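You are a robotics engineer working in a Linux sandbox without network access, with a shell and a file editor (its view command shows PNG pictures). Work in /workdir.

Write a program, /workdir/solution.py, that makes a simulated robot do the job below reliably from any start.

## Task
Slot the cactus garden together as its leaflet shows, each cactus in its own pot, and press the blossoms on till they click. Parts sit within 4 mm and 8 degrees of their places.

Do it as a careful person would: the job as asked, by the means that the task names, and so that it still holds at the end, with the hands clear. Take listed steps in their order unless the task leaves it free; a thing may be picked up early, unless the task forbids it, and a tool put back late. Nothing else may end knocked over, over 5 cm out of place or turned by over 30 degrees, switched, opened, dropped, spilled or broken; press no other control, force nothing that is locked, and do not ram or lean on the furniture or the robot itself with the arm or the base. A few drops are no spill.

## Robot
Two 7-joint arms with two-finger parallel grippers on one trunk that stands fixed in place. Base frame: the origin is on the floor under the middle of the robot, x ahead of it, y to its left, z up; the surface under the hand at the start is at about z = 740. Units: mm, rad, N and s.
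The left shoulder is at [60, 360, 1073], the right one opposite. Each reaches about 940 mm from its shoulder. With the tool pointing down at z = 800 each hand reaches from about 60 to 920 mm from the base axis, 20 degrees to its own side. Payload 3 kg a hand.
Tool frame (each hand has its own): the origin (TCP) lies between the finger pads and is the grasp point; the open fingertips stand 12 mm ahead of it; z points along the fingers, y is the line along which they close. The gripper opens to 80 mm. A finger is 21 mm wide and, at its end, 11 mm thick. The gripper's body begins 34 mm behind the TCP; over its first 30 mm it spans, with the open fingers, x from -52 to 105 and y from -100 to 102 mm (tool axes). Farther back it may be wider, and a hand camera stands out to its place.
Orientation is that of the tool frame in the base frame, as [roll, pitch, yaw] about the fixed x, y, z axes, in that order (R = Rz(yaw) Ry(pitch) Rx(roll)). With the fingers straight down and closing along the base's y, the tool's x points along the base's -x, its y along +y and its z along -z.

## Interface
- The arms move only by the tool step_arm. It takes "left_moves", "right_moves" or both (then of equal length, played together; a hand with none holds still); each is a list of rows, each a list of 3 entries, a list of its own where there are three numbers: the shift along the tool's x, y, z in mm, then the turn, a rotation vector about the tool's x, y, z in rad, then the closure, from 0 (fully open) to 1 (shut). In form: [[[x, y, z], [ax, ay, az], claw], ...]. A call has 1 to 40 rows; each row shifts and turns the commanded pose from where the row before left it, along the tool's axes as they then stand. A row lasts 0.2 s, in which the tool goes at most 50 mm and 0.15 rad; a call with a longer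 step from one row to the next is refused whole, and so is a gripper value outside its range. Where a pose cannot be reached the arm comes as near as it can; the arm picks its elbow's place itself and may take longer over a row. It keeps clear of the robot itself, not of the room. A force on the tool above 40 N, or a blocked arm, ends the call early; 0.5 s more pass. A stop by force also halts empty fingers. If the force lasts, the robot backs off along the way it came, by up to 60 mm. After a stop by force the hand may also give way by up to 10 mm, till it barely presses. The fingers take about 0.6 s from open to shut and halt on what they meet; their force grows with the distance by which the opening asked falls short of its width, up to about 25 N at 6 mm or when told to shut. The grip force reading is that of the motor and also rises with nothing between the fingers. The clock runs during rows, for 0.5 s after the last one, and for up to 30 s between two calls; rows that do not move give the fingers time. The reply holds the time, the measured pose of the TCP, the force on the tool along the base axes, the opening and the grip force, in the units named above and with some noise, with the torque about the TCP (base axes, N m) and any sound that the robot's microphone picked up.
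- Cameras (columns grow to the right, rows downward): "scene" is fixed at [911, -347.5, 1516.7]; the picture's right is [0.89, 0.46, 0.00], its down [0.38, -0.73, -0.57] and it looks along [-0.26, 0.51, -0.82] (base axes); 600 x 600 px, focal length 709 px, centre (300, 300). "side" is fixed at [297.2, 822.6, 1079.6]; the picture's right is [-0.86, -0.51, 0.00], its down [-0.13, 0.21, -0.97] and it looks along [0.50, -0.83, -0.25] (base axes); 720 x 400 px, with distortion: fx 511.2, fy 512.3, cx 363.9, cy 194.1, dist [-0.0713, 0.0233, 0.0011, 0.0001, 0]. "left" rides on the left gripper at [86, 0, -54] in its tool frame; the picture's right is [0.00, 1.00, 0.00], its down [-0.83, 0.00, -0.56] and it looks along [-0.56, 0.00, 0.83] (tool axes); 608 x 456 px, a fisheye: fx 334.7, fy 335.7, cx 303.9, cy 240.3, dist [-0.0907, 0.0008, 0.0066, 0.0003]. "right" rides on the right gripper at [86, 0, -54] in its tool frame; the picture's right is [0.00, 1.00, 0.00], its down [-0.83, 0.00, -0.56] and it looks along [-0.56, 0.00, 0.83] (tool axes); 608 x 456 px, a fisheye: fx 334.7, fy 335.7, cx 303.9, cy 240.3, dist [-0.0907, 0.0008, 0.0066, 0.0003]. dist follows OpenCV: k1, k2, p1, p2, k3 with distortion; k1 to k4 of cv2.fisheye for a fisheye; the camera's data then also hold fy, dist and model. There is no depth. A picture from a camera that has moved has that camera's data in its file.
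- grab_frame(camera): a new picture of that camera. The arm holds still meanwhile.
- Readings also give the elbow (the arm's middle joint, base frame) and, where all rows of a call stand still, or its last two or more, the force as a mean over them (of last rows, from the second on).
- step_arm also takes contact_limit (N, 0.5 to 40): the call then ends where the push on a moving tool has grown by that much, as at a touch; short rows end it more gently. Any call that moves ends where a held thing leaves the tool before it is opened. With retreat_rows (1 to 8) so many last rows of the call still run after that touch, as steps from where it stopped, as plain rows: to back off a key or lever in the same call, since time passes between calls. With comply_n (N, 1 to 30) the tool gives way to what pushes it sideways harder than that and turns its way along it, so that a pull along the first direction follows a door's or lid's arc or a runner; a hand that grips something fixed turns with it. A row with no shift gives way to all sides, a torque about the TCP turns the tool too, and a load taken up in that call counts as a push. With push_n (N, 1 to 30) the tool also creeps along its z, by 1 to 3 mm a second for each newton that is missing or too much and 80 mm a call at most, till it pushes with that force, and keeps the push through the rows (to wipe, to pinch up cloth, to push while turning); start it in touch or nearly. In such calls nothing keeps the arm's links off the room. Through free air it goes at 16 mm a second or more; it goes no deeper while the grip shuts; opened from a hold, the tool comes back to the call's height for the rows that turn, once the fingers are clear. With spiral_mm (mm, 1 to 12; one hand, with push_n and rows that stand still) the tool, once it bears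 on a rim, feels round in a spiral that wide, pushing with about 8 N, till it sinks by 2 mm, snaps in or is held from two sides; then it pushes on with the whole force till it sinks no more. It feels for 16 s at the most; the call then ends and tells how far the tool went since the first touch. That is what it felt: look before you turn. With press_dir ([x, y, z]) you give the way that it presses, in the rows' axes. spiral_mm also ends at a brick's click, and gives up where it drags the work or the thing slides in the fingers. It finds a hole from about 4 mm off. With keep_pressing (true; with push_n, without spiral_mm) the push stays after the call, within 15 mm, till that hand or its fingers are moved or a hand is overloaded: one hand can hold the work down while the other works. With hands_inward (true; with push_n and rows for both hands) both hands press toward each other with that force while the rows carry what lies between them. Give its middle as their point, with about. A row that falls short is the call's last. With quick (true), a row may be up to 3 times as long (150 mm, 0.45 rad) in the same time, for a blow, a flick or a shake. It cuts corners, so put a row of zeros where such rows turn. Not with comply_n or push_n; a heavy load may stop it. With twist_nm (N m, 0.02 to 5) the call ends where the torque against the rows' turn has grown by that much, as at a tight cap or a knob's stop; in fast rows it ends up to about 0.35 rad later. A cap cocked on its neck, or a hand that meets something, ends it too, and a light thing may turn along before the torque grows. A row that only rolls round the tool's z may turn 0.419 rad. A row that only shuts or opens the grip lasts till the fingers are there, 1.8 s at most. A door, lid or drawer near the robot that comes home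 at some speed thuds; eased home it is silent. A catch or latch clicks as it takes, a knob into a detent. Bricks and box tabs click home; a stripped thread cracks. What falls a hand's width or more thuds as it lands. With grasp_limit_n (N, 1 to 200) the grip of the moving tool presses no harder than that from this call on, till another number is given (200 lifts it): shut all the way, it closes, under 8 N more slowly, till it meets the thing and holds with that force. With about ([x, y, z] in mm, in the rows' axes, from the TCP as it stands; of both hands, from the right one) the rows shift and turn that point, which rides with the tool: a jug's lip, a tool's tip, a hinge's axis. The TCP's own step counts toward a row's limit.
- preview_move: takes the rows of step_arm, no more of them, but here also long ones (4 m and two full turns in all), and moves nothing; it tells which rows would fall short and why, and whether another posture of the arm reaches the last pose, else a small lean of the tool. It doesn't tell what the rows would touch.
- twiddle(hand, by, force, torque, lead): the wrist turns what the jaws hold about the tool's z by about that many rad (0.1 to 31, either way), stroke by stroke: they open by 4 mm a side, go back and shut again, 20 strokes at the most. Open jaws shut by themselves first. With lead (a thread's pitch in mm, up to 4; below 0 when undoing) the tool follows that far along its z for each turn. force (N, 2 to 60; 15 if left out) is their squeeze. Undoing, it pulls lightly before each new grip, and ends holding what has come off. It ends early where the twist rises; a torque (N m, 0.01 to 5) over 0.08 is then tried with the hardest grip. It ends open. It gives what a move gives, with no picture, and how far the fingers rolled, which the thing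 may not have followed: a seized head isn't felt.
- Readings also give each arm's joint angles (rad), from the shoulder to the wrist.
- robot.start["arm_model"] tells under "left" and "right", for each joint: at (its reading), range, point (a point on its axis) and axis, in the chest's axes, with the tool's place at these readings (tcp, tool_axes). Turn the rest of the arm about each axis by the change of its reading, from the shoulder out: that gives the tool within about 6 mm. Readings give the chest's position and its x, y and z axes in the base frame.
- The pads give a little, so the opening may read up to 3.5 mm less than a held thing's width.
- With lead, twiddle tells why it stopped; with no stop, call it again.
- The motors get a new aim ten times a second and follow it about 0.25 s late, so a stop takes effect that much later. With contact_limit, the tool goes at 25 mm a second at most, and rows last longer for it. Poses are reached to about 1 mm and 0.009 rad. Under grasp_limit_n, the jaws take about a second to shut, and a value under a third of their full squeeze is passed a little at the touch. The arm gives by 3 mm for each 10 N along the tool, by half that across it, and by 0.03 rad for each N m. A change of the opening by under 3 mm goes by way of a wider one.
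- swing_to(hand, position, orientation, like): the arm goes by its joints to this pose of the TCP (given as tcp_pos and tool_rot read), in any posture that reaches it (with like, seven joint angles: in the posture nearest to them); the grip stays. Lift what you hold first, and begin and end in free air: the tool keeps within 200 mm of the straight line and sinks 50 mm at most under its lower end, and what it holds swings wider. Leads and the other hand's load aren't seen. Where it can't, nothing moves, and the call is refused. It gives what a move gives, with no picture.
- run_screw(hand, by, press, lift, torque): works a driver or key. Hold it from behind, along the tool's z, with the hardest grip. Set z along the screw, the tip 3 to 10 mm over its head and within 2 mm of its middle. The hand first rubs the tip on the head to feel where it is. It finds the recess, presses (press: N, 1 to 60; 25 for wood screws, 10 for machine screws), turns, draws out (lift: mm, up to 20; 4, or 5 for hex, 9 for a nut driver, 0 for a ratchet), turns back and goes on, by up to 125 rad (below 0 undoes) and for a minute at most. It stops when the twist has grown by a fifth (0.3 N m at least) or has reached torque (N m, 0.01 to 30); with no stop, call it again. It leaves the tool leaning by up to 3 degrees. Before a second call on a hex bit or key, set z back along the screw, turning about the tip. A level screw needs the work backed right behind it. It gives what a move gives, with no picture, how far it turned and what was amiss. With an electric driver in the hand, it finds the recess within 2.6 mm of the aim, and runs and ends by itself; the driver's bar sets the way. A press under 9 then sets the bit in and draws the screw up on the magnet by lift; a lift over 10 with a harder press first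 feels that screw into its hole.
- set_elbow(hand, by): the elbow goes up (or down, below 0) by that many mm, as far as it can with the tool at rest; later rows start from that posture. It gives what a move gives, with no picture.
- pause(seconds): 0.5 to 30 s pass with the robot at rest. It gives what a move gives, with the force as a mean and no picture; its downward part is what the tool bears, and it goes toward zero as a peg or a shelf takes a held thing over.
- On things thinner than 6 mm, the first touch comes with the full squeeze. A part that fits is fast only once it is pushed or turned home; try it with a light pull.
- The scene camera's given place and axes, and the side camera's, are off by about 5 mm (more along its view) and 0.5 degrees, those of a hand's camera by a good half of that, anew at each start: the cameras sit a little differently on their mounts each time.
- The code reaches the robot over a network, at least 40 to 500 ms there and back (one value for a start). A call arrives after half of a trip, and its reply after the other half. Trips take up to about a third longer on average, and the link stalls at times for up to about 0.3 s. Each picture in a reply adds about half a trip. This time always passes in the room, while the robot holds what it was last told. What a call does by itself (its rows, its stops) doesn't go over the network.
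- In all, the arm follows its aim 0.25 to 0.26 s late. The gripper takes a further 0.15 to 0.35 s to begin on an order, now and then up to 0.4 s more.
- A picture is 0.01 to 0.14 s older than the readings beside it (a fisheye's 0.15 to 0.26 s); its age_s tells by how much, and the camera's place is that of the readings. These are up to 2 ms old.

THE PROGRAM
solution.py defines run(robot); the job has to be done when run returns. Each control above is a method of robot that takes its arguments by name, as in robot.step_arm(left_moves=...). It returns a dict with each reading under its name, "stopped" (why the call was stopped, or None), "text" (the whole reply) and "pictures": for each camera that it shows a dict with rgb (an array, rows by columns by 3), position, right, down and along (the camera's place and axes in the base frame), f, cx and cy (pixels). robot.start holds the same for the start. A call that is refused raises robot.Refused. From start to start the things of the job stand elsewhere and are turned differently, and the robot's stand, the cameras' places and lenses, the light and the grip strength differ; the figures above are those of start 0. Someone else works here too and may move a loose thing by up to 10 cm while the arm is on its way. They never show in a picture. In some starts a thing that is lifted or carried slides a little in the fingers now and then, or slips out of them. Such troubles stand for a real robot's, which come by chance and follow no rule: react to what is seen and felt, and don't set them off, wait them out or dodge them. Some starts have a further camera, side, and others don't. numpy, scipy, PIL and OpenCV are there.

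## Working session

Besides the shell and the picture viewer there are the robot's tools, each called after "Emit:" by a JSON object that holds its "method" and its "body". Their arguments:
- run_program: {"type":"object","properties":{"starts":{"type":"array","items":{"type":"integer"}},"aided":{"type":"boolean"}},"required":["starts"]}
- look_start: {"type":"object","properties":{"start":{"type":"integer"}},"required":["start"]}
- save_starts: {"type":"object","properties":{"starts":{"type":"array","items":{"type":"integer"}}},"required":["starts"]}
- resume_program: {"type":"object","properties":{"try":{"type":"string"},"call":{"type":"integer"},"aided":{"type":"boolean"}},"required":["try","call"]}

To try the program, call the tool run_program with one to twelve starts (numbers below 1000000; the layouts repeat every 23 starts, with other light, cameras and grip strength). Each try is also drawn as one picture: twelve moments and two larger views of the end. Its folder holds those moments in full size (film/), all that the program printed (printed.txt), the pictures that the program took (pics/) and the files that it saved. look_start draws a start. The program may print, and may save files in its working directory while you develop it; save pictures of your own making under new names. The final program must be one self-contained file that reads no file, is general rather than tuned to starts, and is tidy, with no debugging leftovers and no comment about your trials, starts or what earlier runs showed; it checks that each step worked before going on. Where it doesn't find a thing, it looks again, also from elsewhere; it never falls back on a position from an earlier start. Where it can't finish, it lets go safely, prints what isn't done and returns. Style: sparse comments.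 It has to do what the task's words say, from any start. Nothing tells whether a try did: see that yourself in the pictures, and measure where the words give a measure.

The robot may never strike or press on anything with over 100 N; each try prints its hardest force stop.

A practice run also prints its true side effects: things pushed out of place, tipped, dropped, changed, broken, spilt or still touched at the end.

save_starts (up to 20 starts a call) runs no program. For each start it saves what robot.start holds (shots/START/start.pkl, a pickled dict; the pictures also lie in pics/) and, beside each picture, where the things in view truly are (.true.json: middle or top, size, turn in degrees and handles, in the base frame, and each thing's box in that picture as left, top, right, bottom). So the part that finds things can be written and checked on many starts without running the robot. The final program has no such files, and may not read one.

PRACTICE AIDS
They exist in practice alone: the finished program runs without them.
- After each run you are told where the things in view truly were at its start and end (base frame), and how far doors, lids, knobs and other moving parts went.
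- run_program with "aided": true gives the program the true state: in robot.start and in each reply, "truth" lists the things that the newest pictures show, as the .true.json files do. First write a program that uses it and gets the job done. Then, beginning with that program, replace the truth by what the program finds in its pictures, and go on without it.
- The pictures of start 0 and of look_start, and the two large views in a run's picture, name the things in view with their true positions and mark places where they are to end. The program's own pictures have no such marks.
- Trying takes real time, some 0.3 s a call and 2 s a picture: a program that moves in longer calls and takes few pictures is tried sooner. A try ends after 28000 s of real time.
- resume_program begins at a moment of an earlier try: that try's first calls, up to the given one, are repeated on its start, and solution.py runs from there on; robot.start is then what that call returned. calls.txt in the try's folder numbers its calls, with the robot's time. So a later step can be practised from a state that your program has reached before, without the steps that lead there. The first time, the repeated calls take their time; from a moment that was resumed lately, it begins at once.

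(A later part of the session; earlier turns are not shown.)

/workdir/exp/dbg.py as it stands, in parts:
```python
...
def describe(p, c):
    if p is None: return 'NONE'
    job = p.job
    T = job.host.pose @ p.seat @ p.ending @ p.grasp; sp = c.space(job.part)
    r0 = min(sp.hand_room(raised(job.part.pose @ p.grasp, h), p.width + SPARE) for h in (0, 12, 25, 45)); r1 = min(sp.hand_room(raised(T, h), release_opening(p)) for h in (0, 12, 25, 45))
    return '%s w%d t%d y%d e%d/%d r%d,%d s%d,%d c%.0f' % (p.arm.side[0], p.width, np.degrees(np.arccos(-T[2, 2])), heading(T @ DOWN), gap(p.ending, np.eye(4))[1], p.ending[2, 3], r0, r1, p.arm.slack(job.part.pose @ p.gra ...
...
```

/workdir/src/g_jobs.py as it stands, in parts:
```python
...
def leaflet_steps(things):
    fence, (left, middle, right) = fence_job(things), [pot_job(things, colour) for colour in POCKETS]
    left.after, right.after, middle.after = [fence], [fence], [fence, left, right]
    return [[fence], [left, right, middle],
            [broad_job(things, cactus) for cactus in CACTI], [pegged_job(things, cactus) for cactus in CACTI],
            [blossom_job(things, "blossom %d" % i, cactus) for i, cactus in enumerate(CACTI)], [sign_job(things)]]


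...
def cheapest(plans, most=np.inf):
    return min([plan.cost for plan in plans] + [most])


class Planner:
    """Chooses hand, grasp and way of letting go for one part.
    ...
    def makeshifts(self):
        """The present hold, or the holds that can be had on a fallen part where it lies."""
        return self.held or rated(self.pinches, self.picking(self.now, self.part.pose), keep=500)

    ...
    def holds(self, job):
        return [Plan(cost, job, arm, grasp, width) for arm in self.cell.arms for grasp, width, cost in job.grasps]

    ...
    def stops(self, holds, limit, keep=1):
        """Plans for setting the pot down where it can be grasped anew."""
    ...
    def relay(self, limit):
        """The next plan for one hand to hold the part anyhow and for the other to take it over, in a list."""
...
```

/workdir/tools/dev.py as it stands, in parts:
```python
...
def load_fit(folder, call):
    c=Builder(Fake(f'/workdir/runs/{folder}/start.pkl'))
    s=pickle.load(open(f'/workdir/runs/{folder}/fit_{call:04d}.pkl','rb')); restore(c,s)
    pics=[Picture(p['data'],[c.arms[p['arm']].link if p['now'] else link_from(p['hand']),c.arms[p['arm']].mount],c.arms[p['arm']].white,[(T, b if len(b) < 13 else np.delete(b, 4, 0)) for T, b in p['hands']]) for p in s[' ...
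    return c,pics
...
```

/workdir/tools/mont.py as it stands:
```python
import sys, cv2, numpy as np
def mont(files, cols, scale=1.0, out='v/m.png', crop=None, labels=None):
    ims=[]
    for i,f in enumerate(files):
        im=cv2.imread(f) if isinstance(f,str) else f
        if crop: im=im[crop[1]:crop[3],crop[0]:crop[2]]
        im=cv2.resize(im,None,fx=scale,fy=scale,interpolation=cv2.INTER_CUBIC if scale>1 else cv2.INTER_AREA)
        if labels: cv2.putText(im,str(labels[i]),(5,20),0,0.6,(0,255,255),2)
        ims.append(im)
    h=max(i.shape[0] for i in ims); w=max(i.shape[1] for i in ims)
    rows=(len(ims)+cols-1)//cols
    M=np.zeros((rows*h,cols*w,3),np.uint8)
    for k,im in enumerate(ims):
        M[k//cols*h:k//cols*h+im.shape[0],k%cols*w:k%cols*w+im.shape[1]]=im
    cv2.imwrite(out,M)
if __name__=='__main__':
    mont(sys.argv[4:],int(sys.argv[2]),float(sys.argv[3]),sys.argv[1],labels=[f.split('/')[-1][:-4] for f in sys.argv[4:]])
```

```bash
cd /workdir; cat src/d_arm.py src/e_cell.py
```

```text
# ---------------------------------------------------------------- the arms

DOWN = turn("y", 180)
UPPER_ARM, FOREARM, HAND = np.array([(82.5, 0, 316), (-82.5, 0, 384), (-88, 0, 207)])
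SPARE = 10.0  # how much wider than a part the fingers open
FLAT_HELD = np.r_[2, 0.3, 2, np.radians([0.7, 2.5, 0.7])]
BULK_HELD = np.r_[2, 0.8, 2, np.radians([1.5, 2.5, 1.5])]


class Trouble(Exception):
    """Something went wrong that another attempt may mend."""


class Lost(Trouble):
    """Something went wrong for good."""


def raised(T, by):
    return shift(z=by) @ T


def camera_pose(data):
    T = shift(*data["position"])
    T[:3, :3] = Rotation.from_matrix(np.column_stack([data["right"], data["down"], data["along"]])).as_matrix()
    return T


def distance_to_boxes(points, boxes):
    if not len(points):
        return 100.0
    points = np.ascontiguousarray(points.T)
    outside = np.maximum(boxes[:, 0, :, None] - points, points - boxes[:, 1, :, None])
    deepest = outside.max(1).min()
    return deepest if deepest < 0 else np.sqrt((np.maximum(outside, 0) ** 2).sum(1).min())


def straight(A, B, step, turn_step=0.13):
    """Poses along the straight way from A to B."""
    d = between(A, B)
    n = int(max(np.linalg.norm(d[:3]) / step, np.linalg.norm(d[3:]) / turn_step)) + 1
    return [A @ twist(d * (i + 1) / n) for i in range(n)]


def spin(axis, angles):
    """Rotation matrices about y (1) or z (2)."""
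    R, i, j = np.zeros(np.shape(angles) + (3, 3)), (axis + 1) % 3, (axis + 2) % 3
    R[..., axis, axis], R[..., i, i], R[..., j, j] = 1, np.cos(angles), np.cos(angles)
    R[..., j, i], R[..., i, j] = np.sin(angles), -np.sin(angles)
    return R


class Joints:
    """An arm's kinematics. Angles count as in the left arm; times mirror they are this arm's readings."""

    def __init__(self, start, side):
        model = start["arm_model"][side]
        self.root = shift(*start["chest position"])
        self.root[:3, :3] = np.transpose(start["chest axes"])
        self.root = self.root @ shift(*model["point"][0])
        self.mirror = np.ones(7) if side == "left" else np.array([-1, 1, -1, 1, -1, 1, -1])
        self.limits, self.known = np.sort(np.transpose(model["range"]) * self.mirror, 0), {}
        self.limits[0, 3] = 0.65  # the arm is nearly straight there

    def frames(self, q):
        """The elbow, the wrist and the tool's pose."""
        R = self.root[:3, :3] @ spin(2, -q[0]) @ spin(1, q[1]) @ spin(2, -q[2])
        elbow = self.root[:3, 3] + R @ UPPER_ARM
        R = R @ spin(1, q[3])
        wrist = elbow + R @ FOREARM
        R = R @ spin(2, -q[4]) @ spin(1, q[5])
        T = shift(*wrist + R @ HAND)
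        T[:3, :3] = R @ spin(2, -q[6])
        return elbow, wrist, T

    def margin(self, q):
        return np.degrees(np.minimum(q - self.limits[0], self.limits[1] - q).min(-1))

    def solutions(self, T):
        """Joint angles that give the pose, for many angles of the last joint."""
        q7 = np.tile(np.linspace(*self.limits[:, 6], 200), 2)
        R = T[:3, :3] @ spin(2, q7)
        reach = T[:3, 3] @ R - HAND
        a, b = np.linalg.norm(UPPER_ARM), np.linalg.norm(FOREARM)
        with np.errstate(invalid="ignore"):
            q4 = np.arccos(((reach ** 2).sum(1) - a * a - b * b) / (2 * a * b)) + np.arccos(UPPER_ARM @ FOREARM / a / b)
            span = UPPER_ARM @ spin(1, q4) + FOREARM
            q5 = np.arcsin(reach[:, 1] / span[:, 0])
        q5[200:] = np.copysign(np.pi, q5[200:]) - q5[200:]
        q6 = np.arctan2(span[:, 0] * np.cos(q5), span[:, 2]) - np.arctan2(reach[:, 0], reach[:, 2])
        R = R @ spin(1, -q6) @ spin(2, q5) @ spin(1, -q4)
        side = -np.sign(R[:, 2, 0])
        q1, q3 = -np.arctan2(side * R[:, 1, 2], side * R[:, 0, 2]), np.arctan(R[:, 2, 1] / R[:, 2, 0])
        return np.c_[q1, side * np.arccos(R[:, 2, 2].clip(-1, 1)), q3, q4, q5, q6, q7]

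    def posture(self, T, like=None):
        """The angles for the pose, or None: elbow high, wrist bent, joints far from their stops and near to like."""
        key = T.round(2).tobytes(), like is None or like.tobytes()
            q = self.solutions(inv(self.root) @ T)
            q = q[(self.margin(q) > 2) & (np.abs(q[:, 2]) < 1.2)]
            cost = q[:, 2] ** 2 + (q[:, 4] / 2) ** 2 + 10 / np.minimum(self.margin(q), 30) + (0.3 - q[:, 5]).clip(0)
            cost += 0 if like is None else ((q - like) ** 2).sum(1) / 2
            self.known[key] = q[cost.argmin()] if len(q) else None

    def spheres(self, q):
        """Centres and radii that enclose the arm from the elbow on."""
        elbow, wrist, T = self.frames(q)
        hand = np.array([(0, y, -85, 58) for y in (-60, -20, 20, 60)] + [(0, 80, -55, 42), (0, -80, -55, 42)] + [
            (90, 0, -66, 32), (0, 45, -12, 30), (0, -45, -12, 30), (0, 0, -135, 62), (0, 0, -210, 75)])
        return np.vstack([np.c_[act(T, hand[:, :3]), hand[:, 3]], np.c_[np.linspace(wrist, elbow, 7), np.full(7, 75)]])


class Arm:
    def __init__(self, robot, side):
        self.robot, self.side, self.sign = robot, side, 1 if side == "left" else -1
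        self.reply, self.joints = robot.start, Joints(robot.start, side)
        self.shoulder = self.joints.root[:3, 3]
        self.opening, self.held, self.slip = self.width, None, Link(np.eye(4), spread(1, 1))
        self.shunned = []  # poses at which something went wrong
        self.arrive(self.reading)
        first = robot.start["pictures"][side]
        self.mount = Link(inv(self.pose) @ camera_pose(first), spread(3, 0.5))
        self.white = white_point(first["rgb"])

    @property
    def pose(self):
        return self.link.pose

    @property
    def chain(self):
        return [self.link, self.slip]

    @property
    def reading(self):
        T = shift(*self.reply[self.side + "_tcp_pos"])
        T[:3, :3] = Rotation.from_euler("xyz", self.reply[self.side + "_tool_rot"]).as_matrix()
        return T

    @property
    def angles(self):
        return self.joints.mirror * self.reply[self.side + "_joint angles"]

    @property
    def width(self):
        return self.reply[self.side + "_gripper_width"]

    @property
    def force(self):
        return np.array(self.reply[self.side + "_force"])

    @property
    def boxes(self):
        """What of the hand blocks a camera's sight; the bracket doesn't."""
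        return hand_boxes(self.width)[:-1]

    def arrive(self, pose):
        self.link = Link(pose, spread(0.5, 0.15))

    def slack(self, T):
        """Degrees left to the nearest stop of a joint, or 0 out of reach."""
        q = self.joints.posture(T)
        return 0 if q is None else self.joints.margin(q)

    def spheres(self, T=None, q=None):
        """Spheres round the arm and what it holds, as it stands or with the hand at T."""
        q = self.angles if T is None else self.joints.posture(T) if q is None else q
        if not self.held:
            return self.joints.spheres(q)
        load = act((self.pose if T is None else T) @ inv(self.pose) @ self.held.pose, self.held.shape.hull[::10])
        return np.vstack([self.joints.spheres(q), np.c_[load, np.zeros(len(load))]])

    def rows(self, poses):
        closure = float(np.clip(1 - self.opening / 80, 0, 1))
        steps = [between(A, B) for A, B in zip([self.pose] + poses, poses)]
        return {self.side + "_moves": [[d[:3].tolist(), d[3:].tolist(), closure] for d in steps]}

    def reaches(self, poses):
        return "fall short" not in self.robot.preview_move(**self.rows(poses))["text"]

    def run(self, poses, **options):
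        """Plays the poses as rows. Returns whether the hand got to the last one."""
        for first in range(0, len(poses), 40):
            batch, start = poses[first:first + 40], self.pose
            self.reply = self.robot.step_arm(**self.rows(batch), **options)
            if self.reply["stopped"] or "out of reach" in self.reply["text"]:
                on_line = re.search(r"stopped in row (\d+).*on the row's line", self.reply["text"])
                rows = list(zip([start] + batch, batch))[:int(on_line[1])][-4:] if on_line else []
                way = [T for A, B in rows for T in straight(A, B, 0.3)] or [self.reading]
                self.arrive(min(way, key=lambda T: np.linalg.norm((T - self.reading)[:3, 3])))
                self.check_hold()
                return False
            self.settle(batch[-1], gap(start, batch[-1])[0])
            self.check_hold()
        return True

    def check_hold(self):
        """Notes a click of the held part; raises Trouble if the fingers have lost it."""
        part = self.held
        if not part:
            return
        part.clicked |= "snap" in self.reply["text"] or "click" in self.reply["text"]
        if self.width < 0.6 * part.shape.size.min():
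            self.held, part.missing, part.strayed = None, True, True
            part.put(part.pose)
            raise Trouble("the %s has slipped out of the hand" % part.name)

    def settle(self, target, distance):
        """After a short move the commanded pose is more exact than the reading."""
        off, angle = gap(target, self.reading)
        trust = 0.3 * min(1, distance / 80) if off < 4 and angle < 1.2 else 0.6
        self.arrive(target @ twist(trust * between(target, self.reading)))

    def move(self, target, step=30, **options):
        pause = [] if "contact_limit" in options else [target] * 2
        return self.run(straight(self.pose, target, step) + pause, **options)

    def swing(self, target, angles):
        """Goes there by the joints. Returns False if the robot won't."""
        try:
            self.reply = self.robot.swing_to(
                hand=self.side, position=target[:3, 3].tolist(),
                orientation=Rotation.from_matrix(target[:3, :3]).as_euler("xyz").tolist(),
                like=(angles * self.joints.mirror).tolist())
        except self.robot.Refused as e:
            log("refused", str(e)[:60], self.side, target[:3, 3], self.pose[:3, 3], *DEBUG_APART(self, target))
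            return False
        if self.reply["stopped"]:
            self.arrive(self.reading)
            self.check_hold()
            raise Trouble("the %s hand was stopped on its way: %s" % (self.side, self.reply["stopped"]))
        self.settle(target, 100)
        self.check_hold()
        if np.abs(self.angles - angles).max() > 0.2 or gap(target, self.reading)[0] > 3.5: log("SWING", self.angles - angles, gap(target, self.reading))
        return True

    def glide(self, target, angles):
        """Goes there in rows along the way that the joints would take. Returns whether it could."""
        stops = [self.pose] + [self.joints.frames(q)[2] for q in np.linspace(self.angles, angles, 7)[1:-1]] + [target]
        poses = [T for A, B in zip(stops, stops[1:]) for T in straight(A, B, 40)]
        log("glide", len(poses), target[:3, 3], self.pose[:3, 3])
        return len(poses) <= 40 and self.reaches(poses) and self.run(poses + [target] * 2)

    def grip(self, opening):
        self.opening = opening
        self.run([self.pose])

    def close_on(self, part, width):
        """Shuts the fingers; opens them again and returns False unless they stop on the part."""
        self.grip(0)
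        log(" width", self.width, width, self.force)
        least = min(width, part.shape.size[0]) if part.shape.guise else width
        gripped = least - 3.7 < self.width < width + 3
        if not gripped:
            self.grip(min(width + SPARE, 80))
        return gripped

    def hold(self, part, pose):
        self.held, self.slip = part, Link(np.eye(4), FLAT_HELD if self.width < 8 else BULK_HELD)
        part.put(pose, carrier=self)


# ---------------------------------------------------------------- the workplace

TABLE = 740.0
STANDING = np.r_[6, 6, 0.4, np.radians([0.3, 0.3, 6])]
LEANING = np.r_[6, 6, 0.6, np.radians([0.5, 3, 6])]
AT_REST = np.r_[2.5, 2.5, 0.4, np.radians([0.2, 0.2, 2])]
PLAY = np.r_[0.8, 0.8, 0.3, np.radians([0.5, 1.5, 1.5])]
BLOCKS = {"pegged rack": (170, 116, 22), "broad rack": (210, 80, 22), "fence block": (36, 230, 16)}
RACKS = {"fence": "fence block", "broad": "broad rack", "sign": "broad rack", "pegged": "pegged rack", "blossom": "pegged rack"}
CACTI = {"round": "blue", "tall": "orange", "paddle": "cream"}


class Space:
    """Distances from the things on the table."""

    def __init__(self, things, table):
        self.points, self.table, self.cells = np.vstack([act(t.pose, t.shape.hull) for t in things]), table, {}

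    def room(self, T, boxes, most=30):
        low, high = boxes[:, 0].min(0) - most, boxes[:, 1].max(0) + most
        lowest = (boxes * T[2, :3]).min(1).sum(1).min() + T[2, 3]
        reach = T[:2, 3] + (np.sort(np.stack([low, high], -1) * T[:2, :3, None]).sum(1)).T
        key = (*np.floor(reach[0] / 40), *np.ceil(reach[1] / 40), np.floor((lowest - most) / 10))
        if key not in self.cells:
            inside = (self.points > np.r_[key[:2], key[4] / 4] * 40) & (self.points < np.r_[key[2:4], np.inf] * 40)
            self.cells[key] = self.points[inside.all(1)].T.copy()
        local = T[:3, :3].T @ (self.cells[key] - T[:3, 3:])
        near = local[:, ((local > low[:, None]) & (local < high[:, None])).all(0)]
        return min(distance_to_boxes(near.T, boxes), lowest - self.table, most)

    def hand_room(self, T, opening, most=30):
        return self.room(T, CORES, self.room(T, hand_boxes(opening), most) + BULGE) - BULGE


class Relief:
    """The heights of the table and of the solid things on it, as they would bear the given thing."""

    def __init__(self, cell, thing):
        hull, heights = thing.shape.hull, np.full((400, 500), cell.table, np.float32)
        self.points = np.random.default_rng(0).permutation(hull)[:60].astype(np.float32)
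        for other in cell.scene:
            if other.shape.mask is None and thing not in ancestors(other):
                points = act(other.pose, other.shape.hull)
                np.maximum.at(heights, self.cells(points), points[:, 2])
        self.heights = cv2.morphologyEx(heights, cv2.MORPH_CLOSE, np.ones((5, 5)))

    @staticmethod
    def cells(points):
        return (points[..., 0] / 4).astype(int).clip(0, 399), (points[..., 1] / 4 + 250).astype(int).clip(0, 499)

    def clearances(self, poses):
        points = self.points @ np.swapaxes(poses[..., :3, :3], -1, -2) + poses[..., None, :3, 3]
        return points[..., 2] - self.heights[self.cells(points)]

    def rested(self, poses):
        poses = poses.copy()
        poses[:, 2, 3] -= np.partition(self.clearances(poses), 2)[:, 2]
        return poses

    def bears(self, pose):
        clearances = self.clearances(pose)
        return np.quantile(clearances, 0.15) > -8 and clearances.min() < 30


def apart(a, b):
    return (np.linalg.norm(a[:, None, :3] - b[:, :3], axis=2) - a[:, None, 3] - b[:, 3]).min()


class Cell:
    """Both arms and what is known of the things round them."""

    def __init__(self, robot):
        self.robot = robot
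        self.arms = [Arm(robot, "left"), Arm(robot, "right")]
        self.things, self.table, self.wall = {}, TABLE, shift(2000)
        self.blind = []  # camera places from which something was not to be seen

    @property
    def scene(self):
        return list(self.things.values())

    def other(self, arm):
        return self.arms[arm is self.arms[0]]

    def space(self, *without):
        return Space([t for t in self.scene if t not in without and t.carrier not in self.arms], self.table)

    def on_table(self, pose):
        """Whether a thing at that pose stands upright on the table itself."""
        return leaning(pose) < 3 and pose[2, 3] < self.table + 3

    def stretch(self):
        """A test for whether a point lies over the stretch of table that the things stand on."""
        back = inv(self.wall)
        used = act(back, self.space().points)[:, :2]
        low, high = used.min(0), np.minimum(used.max(0), (-100, np.inf))
        return lambda point: ((low < act(back, point)[:2]) & (act(back, point)[:2] < high)).all()

    def wall_room(self, spheres):
        """An arm's distance from the wall and, for its wrist and forearm, from the leaflets."""
        wrist = spheres[spheres[:, 3] > 70, :3]
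        sheets = [distance_to_boxes(act(inv(t.pose), wrist), t.shape.boxes) - 55 for t in self.scene if t.name == "leaflet"]
        return min(sheets + [-(act(inv(self.wall), spheres[:, :3])[:, 0] + spheres[:, 3]).max()])

    def rests(self, arm, poses=()):
        """Places for the idle hand before its own shoulder; first those clear of the other hand at the poses."""
        other = self.other(arm)
        spheres = np.vstack([other.spheres()] + [other.spheres(T) for T in poses if other.slack(T)])
        places = [shift(*arm.shoulder) @ turn("z", angle * arm.sign) @ shift(out, 0, up) @ DOWN
                  for out, up in ((370, -60), (290, -120), (400, 150)) for angle in (10, 0, -10, -20, -30, -40, -50)]
        places = [T for T in places if arm.slack(T)]
        return sorted(places, key=lambda T: -min(apart(arm.spheres(T), spheres), 1.5 * self.wall_room(arm.spheres(T)), 90))

    def picture(self, arm, data=None):
        data = data or self.robot.grab_frame(camera=arm.side)["pictures"][arm.side]
        return Picture(data, [arm.link, arm.mount], arm.white, [(a.pose, a.boxes) for a in self.arms])

    def view(self, arm, target, azimuth, elevation, distance):
        """The hand's pose whose camera looks at the target from that direction."""
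        camera = (shift(*target) @ turn("z", azimuth) @ turn("y", 90 + elevation) @ turn("z", 90)
                  @ shift(z=-distance))
        return camera @ inv(arm.mount.pose)

    def route(self, arm, goal, caution, insist):
        """Poses and joint angles that lead to the goal clear of the things and the other arm, or None.

        With more caution (0 to 3), the way draws farther back towards the robot.
        If it insists, the arm may also keep to the posture that it has."""
        space, spheres = self.space(), self.other(arm).spheres()
        start, joints, checked = arm.pose, arm.joints, {}
        grip = inv(start) @ arm.held.pose if arm.held else None
        error = start - joints.frames(arm.angles)[2]

        def margins(q, T):
            room, own = space.hand_room(T, arm.width), arm.spheres(T, q)
            if arm.held:
                room = min(room, space.room(raised(T @ grip, -10), arm.held.shape.boxes))
            return np.array([room, apart(own, spheres), self.wall_room(own)])

        def clear(A, a, B, b):
            n = int(gap(A, B)[0] / 10 + np.abs(b - a).max() / 0.06) + 1
            for f in np.random.default_rng(0).permutation(n) / n + 1 / n:
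                q = a + f * (b - a)
                T = joints.frames(q)[2] + (A is start) * (1 - f) * error
                eased = [least + 0.15 * np.linalg.norm(T[:2, 3] - place) for place, least in tight]
                if (T[2, 3] < min(A[2, 3], B[2, 3]) - 40 or np.linalg.norm((T - A - f * (B - A))[:3, 3]) > 170
                        or (margins(q, T) < np.min(eased + [(15, 20, 30)], 0)).any()):
                    return False
            return True

        def in_stages(A, B):
            """The straight way with two stops, at which the hand is turned as the joints would turn it."""
            a, b = joints.posture(A), joints.posture(B)
            stops = [] if a is None or b is None else [(f, joints.frames(a + f * (b - a))[2]) for f in (1 / 3, 2 / 3)]
            return [A] + [shift(*(A + f * (B - A) - T)[:3, 3]) @ T for f, T in stops] + [B]

        def drawn(T, pull, rise):
            return shift(*unit((arm.shoulder - T[:3, 3]) * (1, 1, 0)) * pull) @ raised(T, max(0, rise))

        if not arm.slack(goal):
            return None
        tight = [(T[:2, 3], margins(q, T) - 2) for q, T in ((arm.angles, start), (joints.posture(goal), goal))]
        options, rest = [] if caution else [[]], self.rests(arm)[0]
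        for pull, height in itertools.product((0, 80, 180)[caution:], range(820, 1120, 20)):
            if height > min(start[2, 3], goal[2, 3]) + 10:
                ends = [drawn(T, pull, height - T[2, 3]) for T in (start, goal)]
                options += [ends[1:], ends[:1]] * (not caution) + [ends] + [in_stages(*ends)] * (height > 1000)
        steps = (0, 60), (80, 60), (0, 0), (0, 130), (80, 130), (80, 220), (180, 220)
        options += [[drawn(start, *a), rest, drawn(goal, *b)] for a, b in itertools.product(steps, steps)]
        for steady, option in itertools.product((False, True)[:1 + insist], options):
            way = [(start, arm.angles)]
            for T in [T for T in option if min(max(gap(T, start)), max(gap(T, goal))) > 5] + [goal]:
                way.append((T, joints.posture(T, way[-1][1] if steady else None)))
                key = way[-1][1] is not None and np.r_[way[-2][1], way[-1][1]].tobytes()
                if key not in checked:
                    checked[key] = key and clear(*way[-2], *way[-1])
                if not checked[key]:
                    break
            else:
                return way[1:]
        return None

    def travel(self, arm, goal, insist=True):
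        """Takes the hand to the goal; if the robot won't swing there by any route, then row by row."""
        for caution in (0, 1, 2, 3) if insist else (0,):
            way = self.route(arm, goal, caution, insist)
            if way is None and not caution:
                return False
            if way and all(arm.swing(*stop) for stop in way):
                return True
        way = insist and self.route(arm, goal, 0, insist)
        return bool(way) and all(arm.swing(*stop) or arm.glide(*stop) for stop in way)

    def park(self, arm, poses=()):
        if not any(gap(arm.pose, T)[0] < 20 or self.travel(arm, T) for T in self.rests(arm, poses)[:5]):
            raise Trouble("the %s hand finds no way out" % arm.side)

    def look(self, arm, target, azimuth, elevation, distance):
        """A picture from about that direction, in a list that is empty if the arm can't get there."""
        T = self.view(arm, target, azimuth, elevation, distance)
        for _ in range(20):
            if arm.slack(T) < 8:
                T = shift(*unit((arm.shoulder - T[:3, 3]) * (1, 1, 0)) * 12) @ T
        T = raised(T, max(0, self.table + 175 - T[2, 3]))
        usable = arm.slack(T) >= 8 and min(self.space().hand_room(T, arm.width), self.wall_room(arm.spheres(T))) > 25
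        return [self.picture(arm)] if usable and self.travel(arm, T, insist=False) else []

    def overview(self, place, distance=320, directions=((-60, 55), (0, 70), (45, 50))):
        """Pictures from a few sides, by the hands that are free."""
        pictures = []
        for arm in sorted(self.arms, key=lambda a: np.linalg.norm(a.shoulder - place)):
            if not arm.held and len(pictures) < 3:
                self.park(self.other(arm), [shift(*place + 150 * Z) @ DOWN])
                for azimuth, elevation in directions:
                    pictures += self.look(arm, place, heading(self.things["base"].pose) + azimuth * arm.sign, elevation, distance)
        return pictures

    def fit(self, pictures, things, mounts=False):
        links = [t.carrier.slip if t.carrier in self.arms else t.link for t in things]
        hands = [p.chain[0] for p in pictures] + [t.carrier.link for t in things if t.carrier in self.arms]
        extra = list(dict.fromkeys(hands)) + [a.mount for a in self.arms if mounts]
        refine(pictures, things, self.scene, links + extra)

    def try_places(self, pictures, thing, places, sigma):
        """Fits the thing from each of the places, leaving it where it was; returns (quality, pose), the best first."""
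        results, link, carrier = [], thing.link, thing.carrier
        scene = [t for t in self.scene if t is not thing] + [thing]
        for pose in places:
            thing.link, thing.carrier = Link(pose, sigma), None
            if thing.shape.size.max() > 150:
                align(pictures, [thing], scene, thing.link, sigma * (1.5, 1.5, 0.5, 0.1, 0.1, 0.4), 30)
            align(pictures, [thing], scene, thing.link, sigma * 0.5)
            refine(pictures, [thing], scene, [thing.link], (3, 2))
            colour = colour_match(pictures, thing.shape, thing.pose[None])[0]
            results.append((np.sqrt(max(colour, 0) * agreement(pictures, [thing], scene)), thing.pose))
        thing.link, thing.carrier = link, carrier
        return best_first(results)

    def seek(self, pictures, thing, guesses, sigma, tilting=False):
        """Searches the pictures for the thing, from sets of random poses; returns (quality, pose), the best first."""
        shape, others = thing.shape, [t for t in self.scene if thing not in ancestors(t)]
        twins = [t for t in others if t.shape.colour == shape.colour]
        blanked = [picture.without(twins) for picture in pictures] if thing in self.scene else pictures
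        hits = [hit for poses in guesses for hit in search(blanked, shape, poses, others, 4, tilting)]
        hits.sort(key=lambda hit: -hit[1])
        places = [T @ turn("z", angle) for T, score in hits[:8] for angle in {0, shape.guise}
                  if score > max(0.1, 0.6 * hits[0][1])]
        return [r for r in self.try_places(pictures, thing, places, sigma) if not taken(others, shape, r[1][None])]

    def find(self, pictures, thing, centre, extent, height, sigma, least):
        """Searches for a thing that stands round the centre and enters it where it's found."""
        centre = shift(*centre[:2, 3], self.table + height) @ turn("z", heading(centre))
        results = self.seek(pictures, thing, [scattered(centre, extent)], sigma)
        if not results or results[0][0] < 0.4: log("find", thing.name, [round(float(r[0]), 2) for r in results], results[0][1][:3, 3] if results else None)
        if not results or results[0][0] < least:
            return False
        thing.put(results[0][1], sigma)
        self.things[thing.name] = thing
        return True
```

```bash
cd /workdir; cat tools/dev.py tools/reach.py tools/lg.sh; ls runs/034; ls runs/034/*/ | head -80
```

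```text
import sys, json, glob, pickle, time
sys.path.insert(0,'/workdir/tools')
import numpy as np, cv2
np.set_printoptions(precision=2, suppress=True, linewidth=200)
for f in sorted(glob.glob('/workdir/src/*.py')):
    exec(compile(open(f).read(), f, 'exec'))
from mont import mont
import cam as camtool
from truth import truth
def cam_pose(d):
    T=np.eye(4); T[:3,:4]=np.column_stack([d['right'],d['down'],d['along'],d['position']])
    u,_,v=np.linalg.svd(T[:3,:3]); T[:3,:3]=u@v
    return T
def overlay(pic, things, scene, scale=3, crop=None, gain=1.5, reach=3):
    im=np.clip(pic.data['rgb'][:,:,::-1].astype(np.float32)*gain,0,255).astype(np.uint8)
    im=cv2.resize(im,None,fx=scale,fy=scale,interpolation=cv2.INTER_CUBIC)
    alluv=[]
    for s in sightings([pic],things,scene,reach):
        f,v=s.match(np.zeros(s.count),1.0)
        alluv.append(s.uv)
        for uv,val in zip(s.uv,v):
            c=(0,255,0) if val>0.35 else (0,255,255) if val>0.12 else (0,0,255)
            cv2.circle(im,tuple(np.rint(((uv+0.5)*scale-0.5)*16).astype(int)),16 if scale>1.5 else 8,c,-1,cv2.LINE_AA,4)
    if crop=='auto' and alluv:
        a=np.vstack(alluv); crop=(max(0,int(a[:,0].min())-15),max(0,int(a[:,1].min())-15),int(a[:,0].max())+15,int(a[:,1].max())+15)
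    if crop and crop!='auto': im=im[int(crop[1]*scale):int(crop[3]*scale),int(crop[0]*scale):int(crop[2]*scale)]
    return im
exec(open('/workdir/exp/dbg.py').read())
class Fake:
    Refused=Exception
    def __init__(s,f):
        s.start=pickle.load(open(f,'rb')); s.start.setdefault('arm_model',pickle.load(open('/workdir/runs/017_start0/start.pkl','rb'))['arm_model'])
def load_fit(folder, call):
    c=Builder(Fake(f'/workdir/runs/{folder}/start.pkl'))
    s=pickle.load(open(f'/workdir/runs/{folder}/fit_{call:04d}.pkl','rb')); restore(c,s)
    pics=[Picture(p['data'],[c.arms[p['arm']].link if p['now'] else link_from(p['hand']),c.arms[p['arm']].mount],c.arms[p['arm']].white,[(T, b if len(b) < 13 else np.delete(b, 4, 0)) for T, b in p['hands']]) for p in s['pics']]
    return c,pics
def load_mark(folder, call):
    c=Builder(Fake(f'/workdir/runs/{folder}/start.pkl'))
    s=pickle.load(open(f'/workdir/runs/{folder}/mark_{call:04d}.pkl','rb')); restore(c,s)
    return c,s
exec(open('/workdir/tools/dev.py').read())
def jobs_of(c):
    return {j.part.name: j for js in leaflet_steps(c.things) for j in js}
for folder, call, name in (('032_start25', 610, 'blossom 0'), ('032_start27', 486, 'pegged tall'), ('032_start29', 402, 'pegged tall'), ('032_start31', 420, 'pegged round'), ('032_start31', 420, 'pegged tall')):
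    c, s = load_mark(folder, call); job = jobs_of(c)[name]; part = job.part
    P = Planner(c, job); t0 = time.time()
    p = P.plan()
    print('==', folder, name, len(P.pinches), len(P.makeshifts), describe(p, c), p and p.job is job, round(time.time() - t0))
#!/bin/bash
# condensed log
for r in "$@"; do echo "== $r"; grep -v -E '^(leaflet|base \[|  File|    |Traceback|  agree|$| slip|#.*hover)' /workdir/runs/$r/log.txt | cut -c1-${W:-170}; donels: cannot access 'runs/034': No such file or directory
ls: cannot access 'runs/034/*/': No such file or directory
```

```bash
cd /workdir; ls runs | tail -12; W=150 tools/lg.sh 034_start27 | head -120
```

```text
031_start33
031_start34
032_start25
032_start27
032_start29
032_start31
032_start33
032_start34
033_start27
033_start31
034_start27
034_start31
== 034_start27
find pegged tall [0.39, 0.21, 0.19] [ 732.61 -302.2   744.47]
find pegged paddle [0.4, 0.16] [ 739.02 -260.32  744.31]
#30 surveyed t=53 cpu=22
blue pot r w53 t0 y0 e0/0 r8,3 s15,28 c15 
cream pot r w53 t14 y-179 e0/0 r5,12 s17,47 c24 @[-36 -96]/0 
 pick [-0.43  0.28  0.15  0.13  0.25  0.18] [0.68, 0.69]
 width 51.9 53.0 [-0.1 -0.2 -0.6]
 in hand 51.9 [-1.07  0.31  0.6   0.14  1.16 -0.05] [0.59 0.59 0.57 0.19 0.19]
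cream pot r w52 t13 y-178 e0/0 r30,12 s22,49 c16 @[-36 -96]/0 HELD
INJECT cream pot True [668.49 111.2  850.  ]
  TRUE SLIDE 46 cream pot [  6.74 -20.96  76.82] 62.0
TROUBLE the cream pot has slipped out of the hand
#47 trouble t=117 cpu=37
  look for cream pot None [0.4  0.4  0.37 0.36 0.35 0.35] [668.26 123.37 778.09] 108
  closer 0.65 [661.38 127.95 765.47] 88
cream pot [ 0.5 -0.8  1.1] lean 88 true 86 at [652.0, 142.0, 765.0]
cream pot l w0 t14 y-131 e0/0 r13,13 s47,46 c49 SLIDE [-18 -10] 
 pick [-0.13 -0.17  0.26 -0.89  0.21  1.  ] [0.53, 0.54]
 touch [ 0.16  1.22 -2.17] False
 slid [-0.5   1.11 -0.84  0.42  0.47  0.17] 
cream pot l w0 t15 y-144 e0/0 r15,15 s49,48 c49 SLIDE [-19   6] 
 pick [ 0.64 -0.86 -0.39 -0.82  0.04 -0.01] [0.56, 0.56]
 touch [ 0.16 -0.76 -3.56] False
 slid [-0.77  0.46 -1.05  0.39  0.04 -0.66] 
cream pot l w0 t15 y-144 e0/0 r14,17 s48,47 c49 SLIDE [-10  18] 
 pick [-0.28 -0.74  1.54 -0.33  0.18  0.67] [0.52, 0.53]
 touch [-1.05 -1.85 -3.58] False
TROUBLE the cream pot is not to be seen in its place
#100 trouble t=308 cpu=134
  look for cream pot None [0.37 0.36 0.35 0.33 0.32 0.32] [625.56 123.05 767.66] 94
  closer 0.7 [625.03 125.88 765.04] 87
cream pot [-0.   0.   0.9] lean 87 true 86 at [616.0, 139.0, 765.0]
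cream pot NONE 
orange pot l w0 t25 y130 e0/0 r15,17 s24,19 c21 SLIDE [-22 -77] 
 pick [-0.52 -0.38  0.19  0.12 -0.02 -0.13] [0.44, 0.53]
 touch [-0.79  0.37 -1.56] False
 slid [ 1.66  1.04  0.49 -0.01  0.04  0.24] 
orange pot l w53 t14 y165 e0/0 r10,8 s23,48 c14 @[-36 -28]/-15 
 pick [ 0.07  0.72 -0.75  1.05 -0.54  0.1 ] [0.6, 0.54]
 width 51.9 53.0 [ 0.5 -0.1  0.2]
 in hand 51.9 [ 0.32 -0.81 -0.07 -0.98 -0.1   0.03] [0.5  0.5  0.5  0.19 0.18]
orange pot l w52 t14 y165 e0/0 r30,8 s26,48 c12 @[-36 -28]/-15 HELD
 insert [0. 0.] 1.02 True 
 placed [ 0.04 -0.91  0.33  0.   -0.04  0.23]
orange pot l w53 t0 y0 e0/0 r12,5 s41,35 c2 
blue pot r w53 t0 y0 e0/0 r16,3 s15,28 c15 
TypeError: can't multiply sequence by non-int of type 'numpy.bool'
```

```bash
cd /workdir; export OMP_NUM_THREADS=1 OPENBLAS_NUM_THREADS=1; ls runs/034_start27 | head -60 | tr '\n' ' '; sed -n 1,80p src/b_shapes.py
```

```text
calls.txt film film.png fit_0030.pkl fit_0033.pkl fit_0036.pkl fit_0067.pkl fit_0070.pkl fit_0073.pkl fit_0078.pkl fit_0081.pkl fit_0084.pkl fit_0089.pkl fit_0092.pkl fit_0095.pkl fit_0100.pkl fit_0118.pkl fit_0121.pkl fit_0124.pkl fit_0129.pkl fit_0132.pkl fit_0135.pkl fit_0146.pkl fit_0150.pkl fit_0158.pkl log.txt mark_0030.pkl mark_0047.pkl mark_0100.pkl mark_0152.pkl moves.txt pics printed.txt replies.txt solution.py start.pkl # ---------------------------------------------------------------- what the things look like

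# log(R/G), log(B/G), least and greatest brightness against the table's
COLOURS = {
    "board": (0.33, -0.37, 0.25, 1.1), "pine": (0.15, -0.25, 0.45, 1.5),
    "soil": (0.24, -0.18, 0.2, 0.75), "white": (0.02, -0.02, 0.7, 2.8),
    "pink": (0.66, 0.16, 0.3, 1.4),
    "orange": (0.48, -0.29, 0.2, 1.1), "cream": (0.06, -0.09, 0.4, 2.0),
    "blue": (-0.28, 0.31, 0.2, 1.2), "round": (-0.25, -0.74, 0.25, 1.3),
    "paddle": (-0.66, -0.13, 0.2, 1.2), "tall": (-0.61, -0.42, 0.15, 1.0),
    "yellow": (0.13, -0.60, 0.3, 1.8), "tan": (0.20, -0.35, 0.35, 1.8),
    "cut": (0.27, -0.22, 0.1, 0.75), "hole": None, "any": None,
}
COLOUR = {name: i for i, name in enumerate(COLOURS)}
X, Y, Z = np.eye(3)
PLY = 5.0

# half outlines (across, up) of the flat parts, from the middle of the foot
OUTLINES = {
    "broad tall": [
        (0, 0), (18, 0), (20, 3), (20, 24), (14, 30), (14, 55), (30, 55), (35.3, 57.2),
        (37.5, 62.5), (37.5, 89.5), (35.3, 94.8), (30, 97), (24.7, 94.8), (22.5, 89.5), (22.5, 71),
        (14, 71), (14, 101), (12.1, 108), (7.5, 113), (2.9, 115), (2.9, 59), (0, 59)],
    "broad paddle": [
        (0, 0), (18, 0), (20, 3), (20, 24), (14, 31), (19, 39), (22, 49), (23, 60), (22, 72),
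        (29, 75), (35, 82), (38, 91), (36, 96), (31, 97.5), (23, 95), (15.5, 87), (10, 93),
        (2.9, 96), (2.9, 49), (0, 49)],
    "broad round": [
        (0, 0), (18, 0), (20, 3), (20, 24), (13.5, 31.5), (22.5, 37), (30.3, 45), (34, 53), (35, 60),
        (34, 67), (30.3, 75), (22.5, 83), (13.4, 87.7), (2.9, 90), (2.9, 45.5), (0, 45.5)],
    "pegged tall": [
        (0, 58.5), (2.9, 58.5), (2.9, 2), (4.5, 0), (12, 0), (14, 3), (14, 24), (13.7, 70), (27, 70),
        (31.6, 71.9), (33.5, 76.5), (33.5, 95.5), (31.6, 100), (27, 102), (22.4, 100), (20.5, 95.5),
        (20.5, 83), (13.7, 83), (13.7, 101), (12, 108), (7.5, 113), (2.75, 115), (2.75, 122),
        (1.5, 124), (0, 124)],
    "pegged paddle": [
        (0, 49), (2.9, 49), (2.9, 2), (4.5, 0), (12, 0), (14, 3), (14, 24), (12, 30.5), (17, 39),
        (20, 49), (20.5, 59), (27, 60), (33, 65), (36, 72), (33.5, 76.5), (28, 77.5), (19, 74.5),
        (15, 85), (9, 92), (2.75, 95), (2.75, 102), (1.5, 104), (0, 104)],
    "pegged round": [
        (0, 46), (2.9, 46), (2.9, 2), (4.5, 0), (12, 0), (14, 3), (14, 24), (12, 31), (20, 36.5),
        (26.8, 44.5), (30, 52), (31, 59.5), (30, 67), (26.8, 74.5), (20, 82.5), (12, 87.2),
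        (2.75, 89.4), (2.75, 96), (1.5, 98), (0, 98)],
    "sign": [
        (0, 0), (18, 0), (20, 2), (20, 10), (31, 10), (33, 12), (33, 29), (31, 31), (0, 31)],
    "fence": [(0, 0), (98, 0), (100, 2), (100, 10), (123, 10)] + [
        p for c in range(115, -1, -23)
        for p in ((c + 8, 58), (c, 68), (c - 8, 58), (c - 8, 36), (c - 15, 36)) if p[0] >= 0],
}


class Shape:
    """Edges, coloured surface samples and solid boxes of a rigid thing, in its own frame.

    falls: the ways it may lie after a fall; guise: the turn about z after which its colours look the same."""

    def __init__(self, boxes, step=2.5, colour=None, falls=(), guise=0):
        self.boxes, self.step, self.mask = np.array(boxes, float), step, None
        self.colour, self.falls, self.guise = colour, falls, guise
        self.height, self.size = self.boxes[:, 1, 2].max(), np.ptp(self.boxes, axis=(0, 1))
        self.edges = np.zeros((0, 15))  # point, tangent, normals and colours left and right, rounded
        self.skin = np.zeros((0, 8))    # point, normal, colour, weight
        grids = [lattice(*[spaced(a, b, 2 * step) for a, b in zip(*box)]) for box in self.boxes]
        self.hull = np.vstack([g[(g[:, None] == box).any((1, 2))] for g, box in zip(grids, self.boxes)])

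    def line(self, a, b, left, right, colours, rounded=False):
        n = max(1, round(np.linalg.norm(b - a) / self.step))
        points = a + (np.arange(n)[:, None] + 0.5) / n * (b - a)
        rest = np.r_[unit(b - a), unit(left), unit(right), [COLOUR[c] for c in colours], rounded]
        self.edges = np.vstack([self.edges, np.c_[points, np.tile(rest, (n, 1))]])

    def rim(self, corners, normal, face, side, flat=False):
        """A closed border with the face on its left."""
        for a, b in zip(corners, np.roll(corners, -1, 0)):
            if np.linalg.norm(b - a) > 0.9:
                colour = face((a + b) / 2) if callable(face) else face
                self.line(a, b, normal, normal if flat else np.cross(b - a, normal), (colour, side))

    def paint(self, points, normal, colour, weight=1.0):
        rest = np.r_[normal, COLOUR[colour], weight / len(points)]
```

```bash
cd /workdir; export OMP_NUM_THREADS=1 OPENBLAS_NUM_THREADS=1; sed -n 80,235p src/b_shapes.py; cat > /tmp/t1.py <<'E'
exec(open('/workdir/tools/dev.py').read())
def jobs_of(c):
    return {j.part.name: j for js in leaflet_steps(c.things) for j in js}
c, pics = load_fit('034_start27', 73); job = jobs_of(c)['cream pot']; part = job.part
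print(part.pose, part.strayed)
P = Planner(c, job, True); t0 = time.time()
print('ready', P.ready, 'finals', len(P.finals), cheapest(P.finals), 'pinches', len(P.pinches), 'makeshifts', len(P.makeshifts), time.time()-t0)
for m in P.makeshifts[:12]:
    T = part.pose @ m.grasp
    print(m.arm.side, round(m.cost,1), round(m.width,1), 'z in part', m.grasp[:3,2], 'y', m.grasp[:3,1], 'p', m.grasp[:3,3])
sec = P.stops([h for h in P.holds(job.stops[0]) if h.cost < 4], np.inf, 200)
print(len(sec), cheapest(sec), time.time()-t0)
r = P.relay(np.inf); print('relay', r and describe(r[0], c), time.time()-t0)
E
python3 /tmp/t1.py
```

```text
        rest = np.r_[normal, COLOUR[colour], weight / len(points)]
        self.skin = np.vstack([self.skin, np.c_[points, np.tile(rest, (len(points), 1))]])

    def covers(self, points):
        cells = np.rint((points[..., 1:] + (130, 10)) * 4).astype(int)
        return self.mask[cells[..., 1].clip(0, 559), cells[..., 0].clip(0, 1039)]


def rectangle(dx, dy, z, x=0.0, y=0.0):
    return np.array([(1, -1, 0), (1, 1, 0), (-1, 1, 0), (-1, -1, 0)]) * (dx / 2, dy / 2, 0) + (x, y, z)


def border(corners, step):
    return np.vstack([np.linspace(a, b, int(np.linalg.norm(b - a) / step) + 1, endpoint=False)
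                      for a, b in zip(corners, np.roll(corners, -1, 0))])


def plate_shape(name, colour, tab):
    half = np.array(OUTLINES[name], float)
    outline = np.vstack([half, half[::-1] * (-1, 1)])
    width, height = half.max(0)
    s = Shape([[(-PLY / 2, -width, 0), (PLY / 2, width, height)]], 4.0 if width > 60 else 2.0, colour,
              [np.eye(4), turn("y", 90), turn("x", 90)])
    image = np.zeros((560, 1040), np.uint8)
    cv2.fillPoly(image, [np.rint((outline + (130, 10)) * 4).astype(np.int32)], 1)
    depth = (cv2.distanceTransform(image, cv2.DIST_L2, 3)
             - cv2.distanceTransform(1 - image, cv2.DIST_L2, 3)) / 4
    s.mask = depth
    s.hull = s.hull[s.covers(s.hull) > -1]
    pitch = max(4.0, np.sqrt(width * height) / 8)
    grid = lattice([0], np.arange(-width - 8, width + 9, pitch), np.arange(tab + 3, height + 9, pitch))
    inside = s.covers(grid)
    for sign in (1, -1):
        corners = np.c_[np.full(len(outline), sign * PLY / 2), outline * (sign, 1)]
        s.rim(corners, sign * X, lambda p: colour if p[2] > tab else "tan", "cut")
        foot = half[np.abs(half[:, 1] - tab) < 0.1, 0].min() - 1
        start = 4.0 if name.startswith("pegged") else 0.0
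        for a, b in ((-foot, -start), (start, foot)):
            s.line(np.array([sign * PLY / 2, sign * a, tab]), np.array([sign * PLY / 2, sign * b, tab]),
                   sign * X, sign * X, (colour, "tan"))
        s.paint(grid[inside > 1.5] + sign * X * PLY / 2, sign * X, colour)
        s.paint(grid[(inside < -4) & (inside > -10)] + sign * X * PLY / 2, sign * X, colour, -0.6)
    s.hull = np.vstack([s.hull, s.edges[::2, :3]])
    return s


POT = (45.0, 53.0, 32.0)
POT_FOOT = (37.8, 48.1)


def octagon(dx, dy, z, corner=1.3):
    corners = rectangle(dx, dy, z)
    return np.array([c + corner * unit(corners[(i + k) % 4] - c) for i, c in enumerate(corners) for k in (-1, 1)])


def pot_shape(colour):
    dx, dy, h = POT
    s = Shape([[(-dx / 2, -dy / 2, h - 5), (dx / 2, dy / 2, h)],
               [(-POT_FOOT[0] / 2, -POT_FOOT[1] / 2, 0), (POT_FOOT[0] / 2, POT_FOOT[1] / 2, h)]],
              2.5, colour, [np.eye(4), turn("y", 96), turn("x", 95), turn("x", 180)], 90)
    top, band, foot = octagon(46.1, 54, 32.65), octagon(43.3, 51.7, 26), octagon(*POT_FOOT, 0)
    sides = unit(np.cross(np.roll(top, -1, 0) - top, Z))
    walls = unit(sides - Z / 12)
    for i, j in zip(range(-1, 7), range(8)):
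        s.line(foot[j], band[j], walls[i], walls[j], (colour, colour), True)
        if i % 2:
            s.line(top[i], top[j], Z, sides[i], (colour, colour), True)
            s.line(foot[j], foot[i], -Z, walls[i], ("any", colour), True)
            wall = [top[i] + f * (top[j] - top[i]) - sides[i] * (0.5 + d / 10) - d * Z
                    for f in (0.13, 0.38, 0.62, 0.87) for d in (4, 13, 22)]
            s.paint(np.array(wall), sides[i], colour, 0.7)
    s.rim(octagon(42.5, 50.5, 32.4, 0.6), Z, "soil", colour, flat=True)
    s.paint(lattice([-16, -9, 9, 16], [-20, -10, 10, 20], [h]), Z, "soil")
    s.paint(border(rectangle(dx + 14, dy + 14, h), 12), Z, "soil", -0.7)
    s.paint(lattice([-15, 0, 15], [-20, -7, 7, 20], [0]), -Z, colour)
    return s


BOARD = (110.0, 270.0, 16.0)
POCKETS = {"blue": 88.0, "orange": 0.0, "cream": -88.0}
SLOT_OFFSET, BEVEL = 44.0, 0.6


def block_shape(dx, dy, h, colour="pine"):
    s = Shape([[(-dx / 2, -dy / 2, 0), (dx / 2, dy / 2, h)]], 4.0)
    s.rim(rectangle(dx, dy, h - BEVEL), Z, colour, colour)
    s.paint(border(rectangle(dx - 12, dy - 12, h), 22), Z, colour)
    s.paint(border(rectangle(dx + 26, dy + 26, h), 28), Z, colour, -0.8)
    return s


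def board_shape():
    s, h = block_shape(*BOARD, "board"), BOARD[2] - BEVEL
    holes = [rectangle(40.7, 50.4, h, 0, y) for y in POCKETS.values()]
    for hole in holes + [rectangle(5.8, 201, h, SLOT_OFFSET), rectangle(5.8, 41, h, -SLOT_OFFSET)]:
        s.rim(hole[::-1], Z, "board", "hole")
    return s


def blossom_shape():
    s = Shape([[(-9, -9, 0), (9, 9, 14)], [(-11, -12.5, 6), (11, 12.5, 13)]],
              1.5, "pink", [np.eye(4), turn("y", 90), turn("x", 180)], 30)
    a = np.radians(np.arange(0, 360, 10))
    ring = np.c_[np.sin(-a), np.cos(a), 0 * a]
    petals = ring * (10.3 + 2.4 * np.abs(np.cos(3 * a)))[:, None]
    s.rim(petals + 13 * Z, Z, "pink", "pink")
    for p, q in zip(ring[::2] * 4, np.roll(ring[::2] * 4, -1, 0)):
        s.line(p + 14 * Z, q + 14 * Z, Z, Z, ("yellow", "pink"))
    tips = petals[np.cos(6 * a) > 0]
    tiers, below = [0.58 * tips, 0.92 * tips + 5 * Z, tips + 13 * Z], np.tile(-Z, (len(tips), 1))
    for low, high in zip(tiers, tiers[1:]):
        walls = unit(np.cross(np.roll(low, -1, 0) - low, high - low))
        for i in range(len(tips)):
            s.line(low[i], high[i], walls[i - 1], walls[i], ("pink", "pink"), True)
            s.line(low[i], low[i - 1], below[i - 1], walls[i - 1], ("pink", "pink"), True)
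            s.paint(0.45 * (low + high)[i:i + 1], walls[i], "pink", 0.05)
        below = walls
    s.paint(ring[::4] * 7.5 + 13 * Z, Z, "pink")
    s.paint(ring[::9] * 2 + 14 * Z, Z, "yellow", 0.3)
    s.paint(ring[::4] * 21 + 13 * Z, Z, "pink", -0.6)
    s.hull = s.edges[::2, :3]
    return s


def leaflet_shape():
    """The sheet lies in z = 0 and rises along x from its lower edge; its stand is a wedge."""
    s = Shape([[(0, -210, -4), (306, 210, 0)]], 6.0)
    sides = lattice(spaced(0, 300, 12), (-210, 210), spaced(-270, 0, 12))
    s.hull = np.vstack([s.hull, sides[(sides[:, 2] > -1.75 * sides[:, 0]) & (sides[:, 2] > 0.58 * sides[:, 0] - 240)]])
    return s


def neighbour_shape():
    """Room to be left for the other kit, before its own leaflet."""
    return Shape([[(-270, -320, 0), (0, 320, 14)], [(-260, -295, 0), (-135, 295, 48)],
                  [(-250, -150, 0), (0, 130, 190)]], 7.0)


BODY = np.array([[(-32, -103, -105), (32, 103, -33)], [(-40, -40, -270), (40, 40, -105)],
                 [(-53, -19, -85), (-30, 19, -45)], [(70, -22, -84), (110, 22, -48)],
                 [(30, -12, -98), (78, 12, -49)]], float)
BULGE, CORES = 54.0, np.array([[(0, -51, -87), (0, 51, -87)], [(0, 0, -270), (0, 0, -87)]], float)
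FINGER = np.array([[(-10.5, 0, back), (10.5, thick, front)]
                   for thick, back, front in ((13, 5, 12), (16, -2, 5), (20, -12, -2), (27, -34, -12))])


def hand_boxes(opening):
    finger = FINGER + Y * min(opening, 80) / 2
    return np.vstack([finger, np.sort(finger * (1, -1, 1), 1), BODY])


@functools.cache
def hand_shape(opening):
    return Shape(np.vstack([hand_boxes(opening), [[(-48, -100, -270), (48, 100, -55)]]]), 3.0)


[[ -0.83   0.05  -0.56 661.34]
 [ -0.56  -0.04   0.83 128.24]
 [  0.02   1.     0.06 765.31]
 [  0.     0.     0.     1.  ]] True
ready False finals 80 8.263207454343469 pinches 2958 makeshifts 299 5.290144443511963
left 15.7 32.0 z in part [ 0. -1.  0.] y [0. 0. 1.] p [11.67 18.5  16.  ]
right 15.7 32.0 z in part [ 0. -1.  0.] y [0. 0. 1.] p [11.67 18.5  16.  ]
left 15.7 32.0 z in part [-0.17 -0.98  0.  ] y [0. 0. 1.] p [ 4.74 26.85 16.  ]
right 15.7 32.0 z in part [-0.17 -0.98  0.  ] y [0. 0. 1.] p [ 4.74 26.85 16.  ]
left 16.0 32.0 z in part [-0.17 -0.98 -0.  ] y [ 0.  0. -1.] p [ 4.74 26.85 16.  ]
right 16.0 32.0 z in part [-0.17 -0.98 -0.  ] y [ 0.  0. -1.] p [ 4.74 26.85 16.  ]
left 16.2 32.0 z in part [-0.17 -0.98  0.  ] y [0. 0. 1.] p [10.24 26.76 16.  ]
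right 16.2 32.0 z in part [-0.17 -0.98  0.  ] y [0. 0. 1.] p [10.24 26.76 16.  ]
left 16.3 32.0 z in part [-0.17 -0.98  0.  ] y [0. 0. 1.] p [-0.77 26.94 16.  ]
right 16.3 32.0 z in part [-0.17 -0.98  0.  ] y [0. 0. 1.] p [-0.77 26.94 16.  ]
left 16.3 32.0 z in part [ 0. -1.  0.] y [0. 0. 1.] p [11.67 25.5  16.  ]
right 16.3 32.0 z in part [ 0. -1.  0.] y [0. 0. 1.] p [11.67 25.5  16.  ]
200 16.372731263867294 7.070328235626221
relay r w37 t53 y-56 e0/0 r1,1 s6,6 c107 @[-36 152]/-145 14.048383235931396
```

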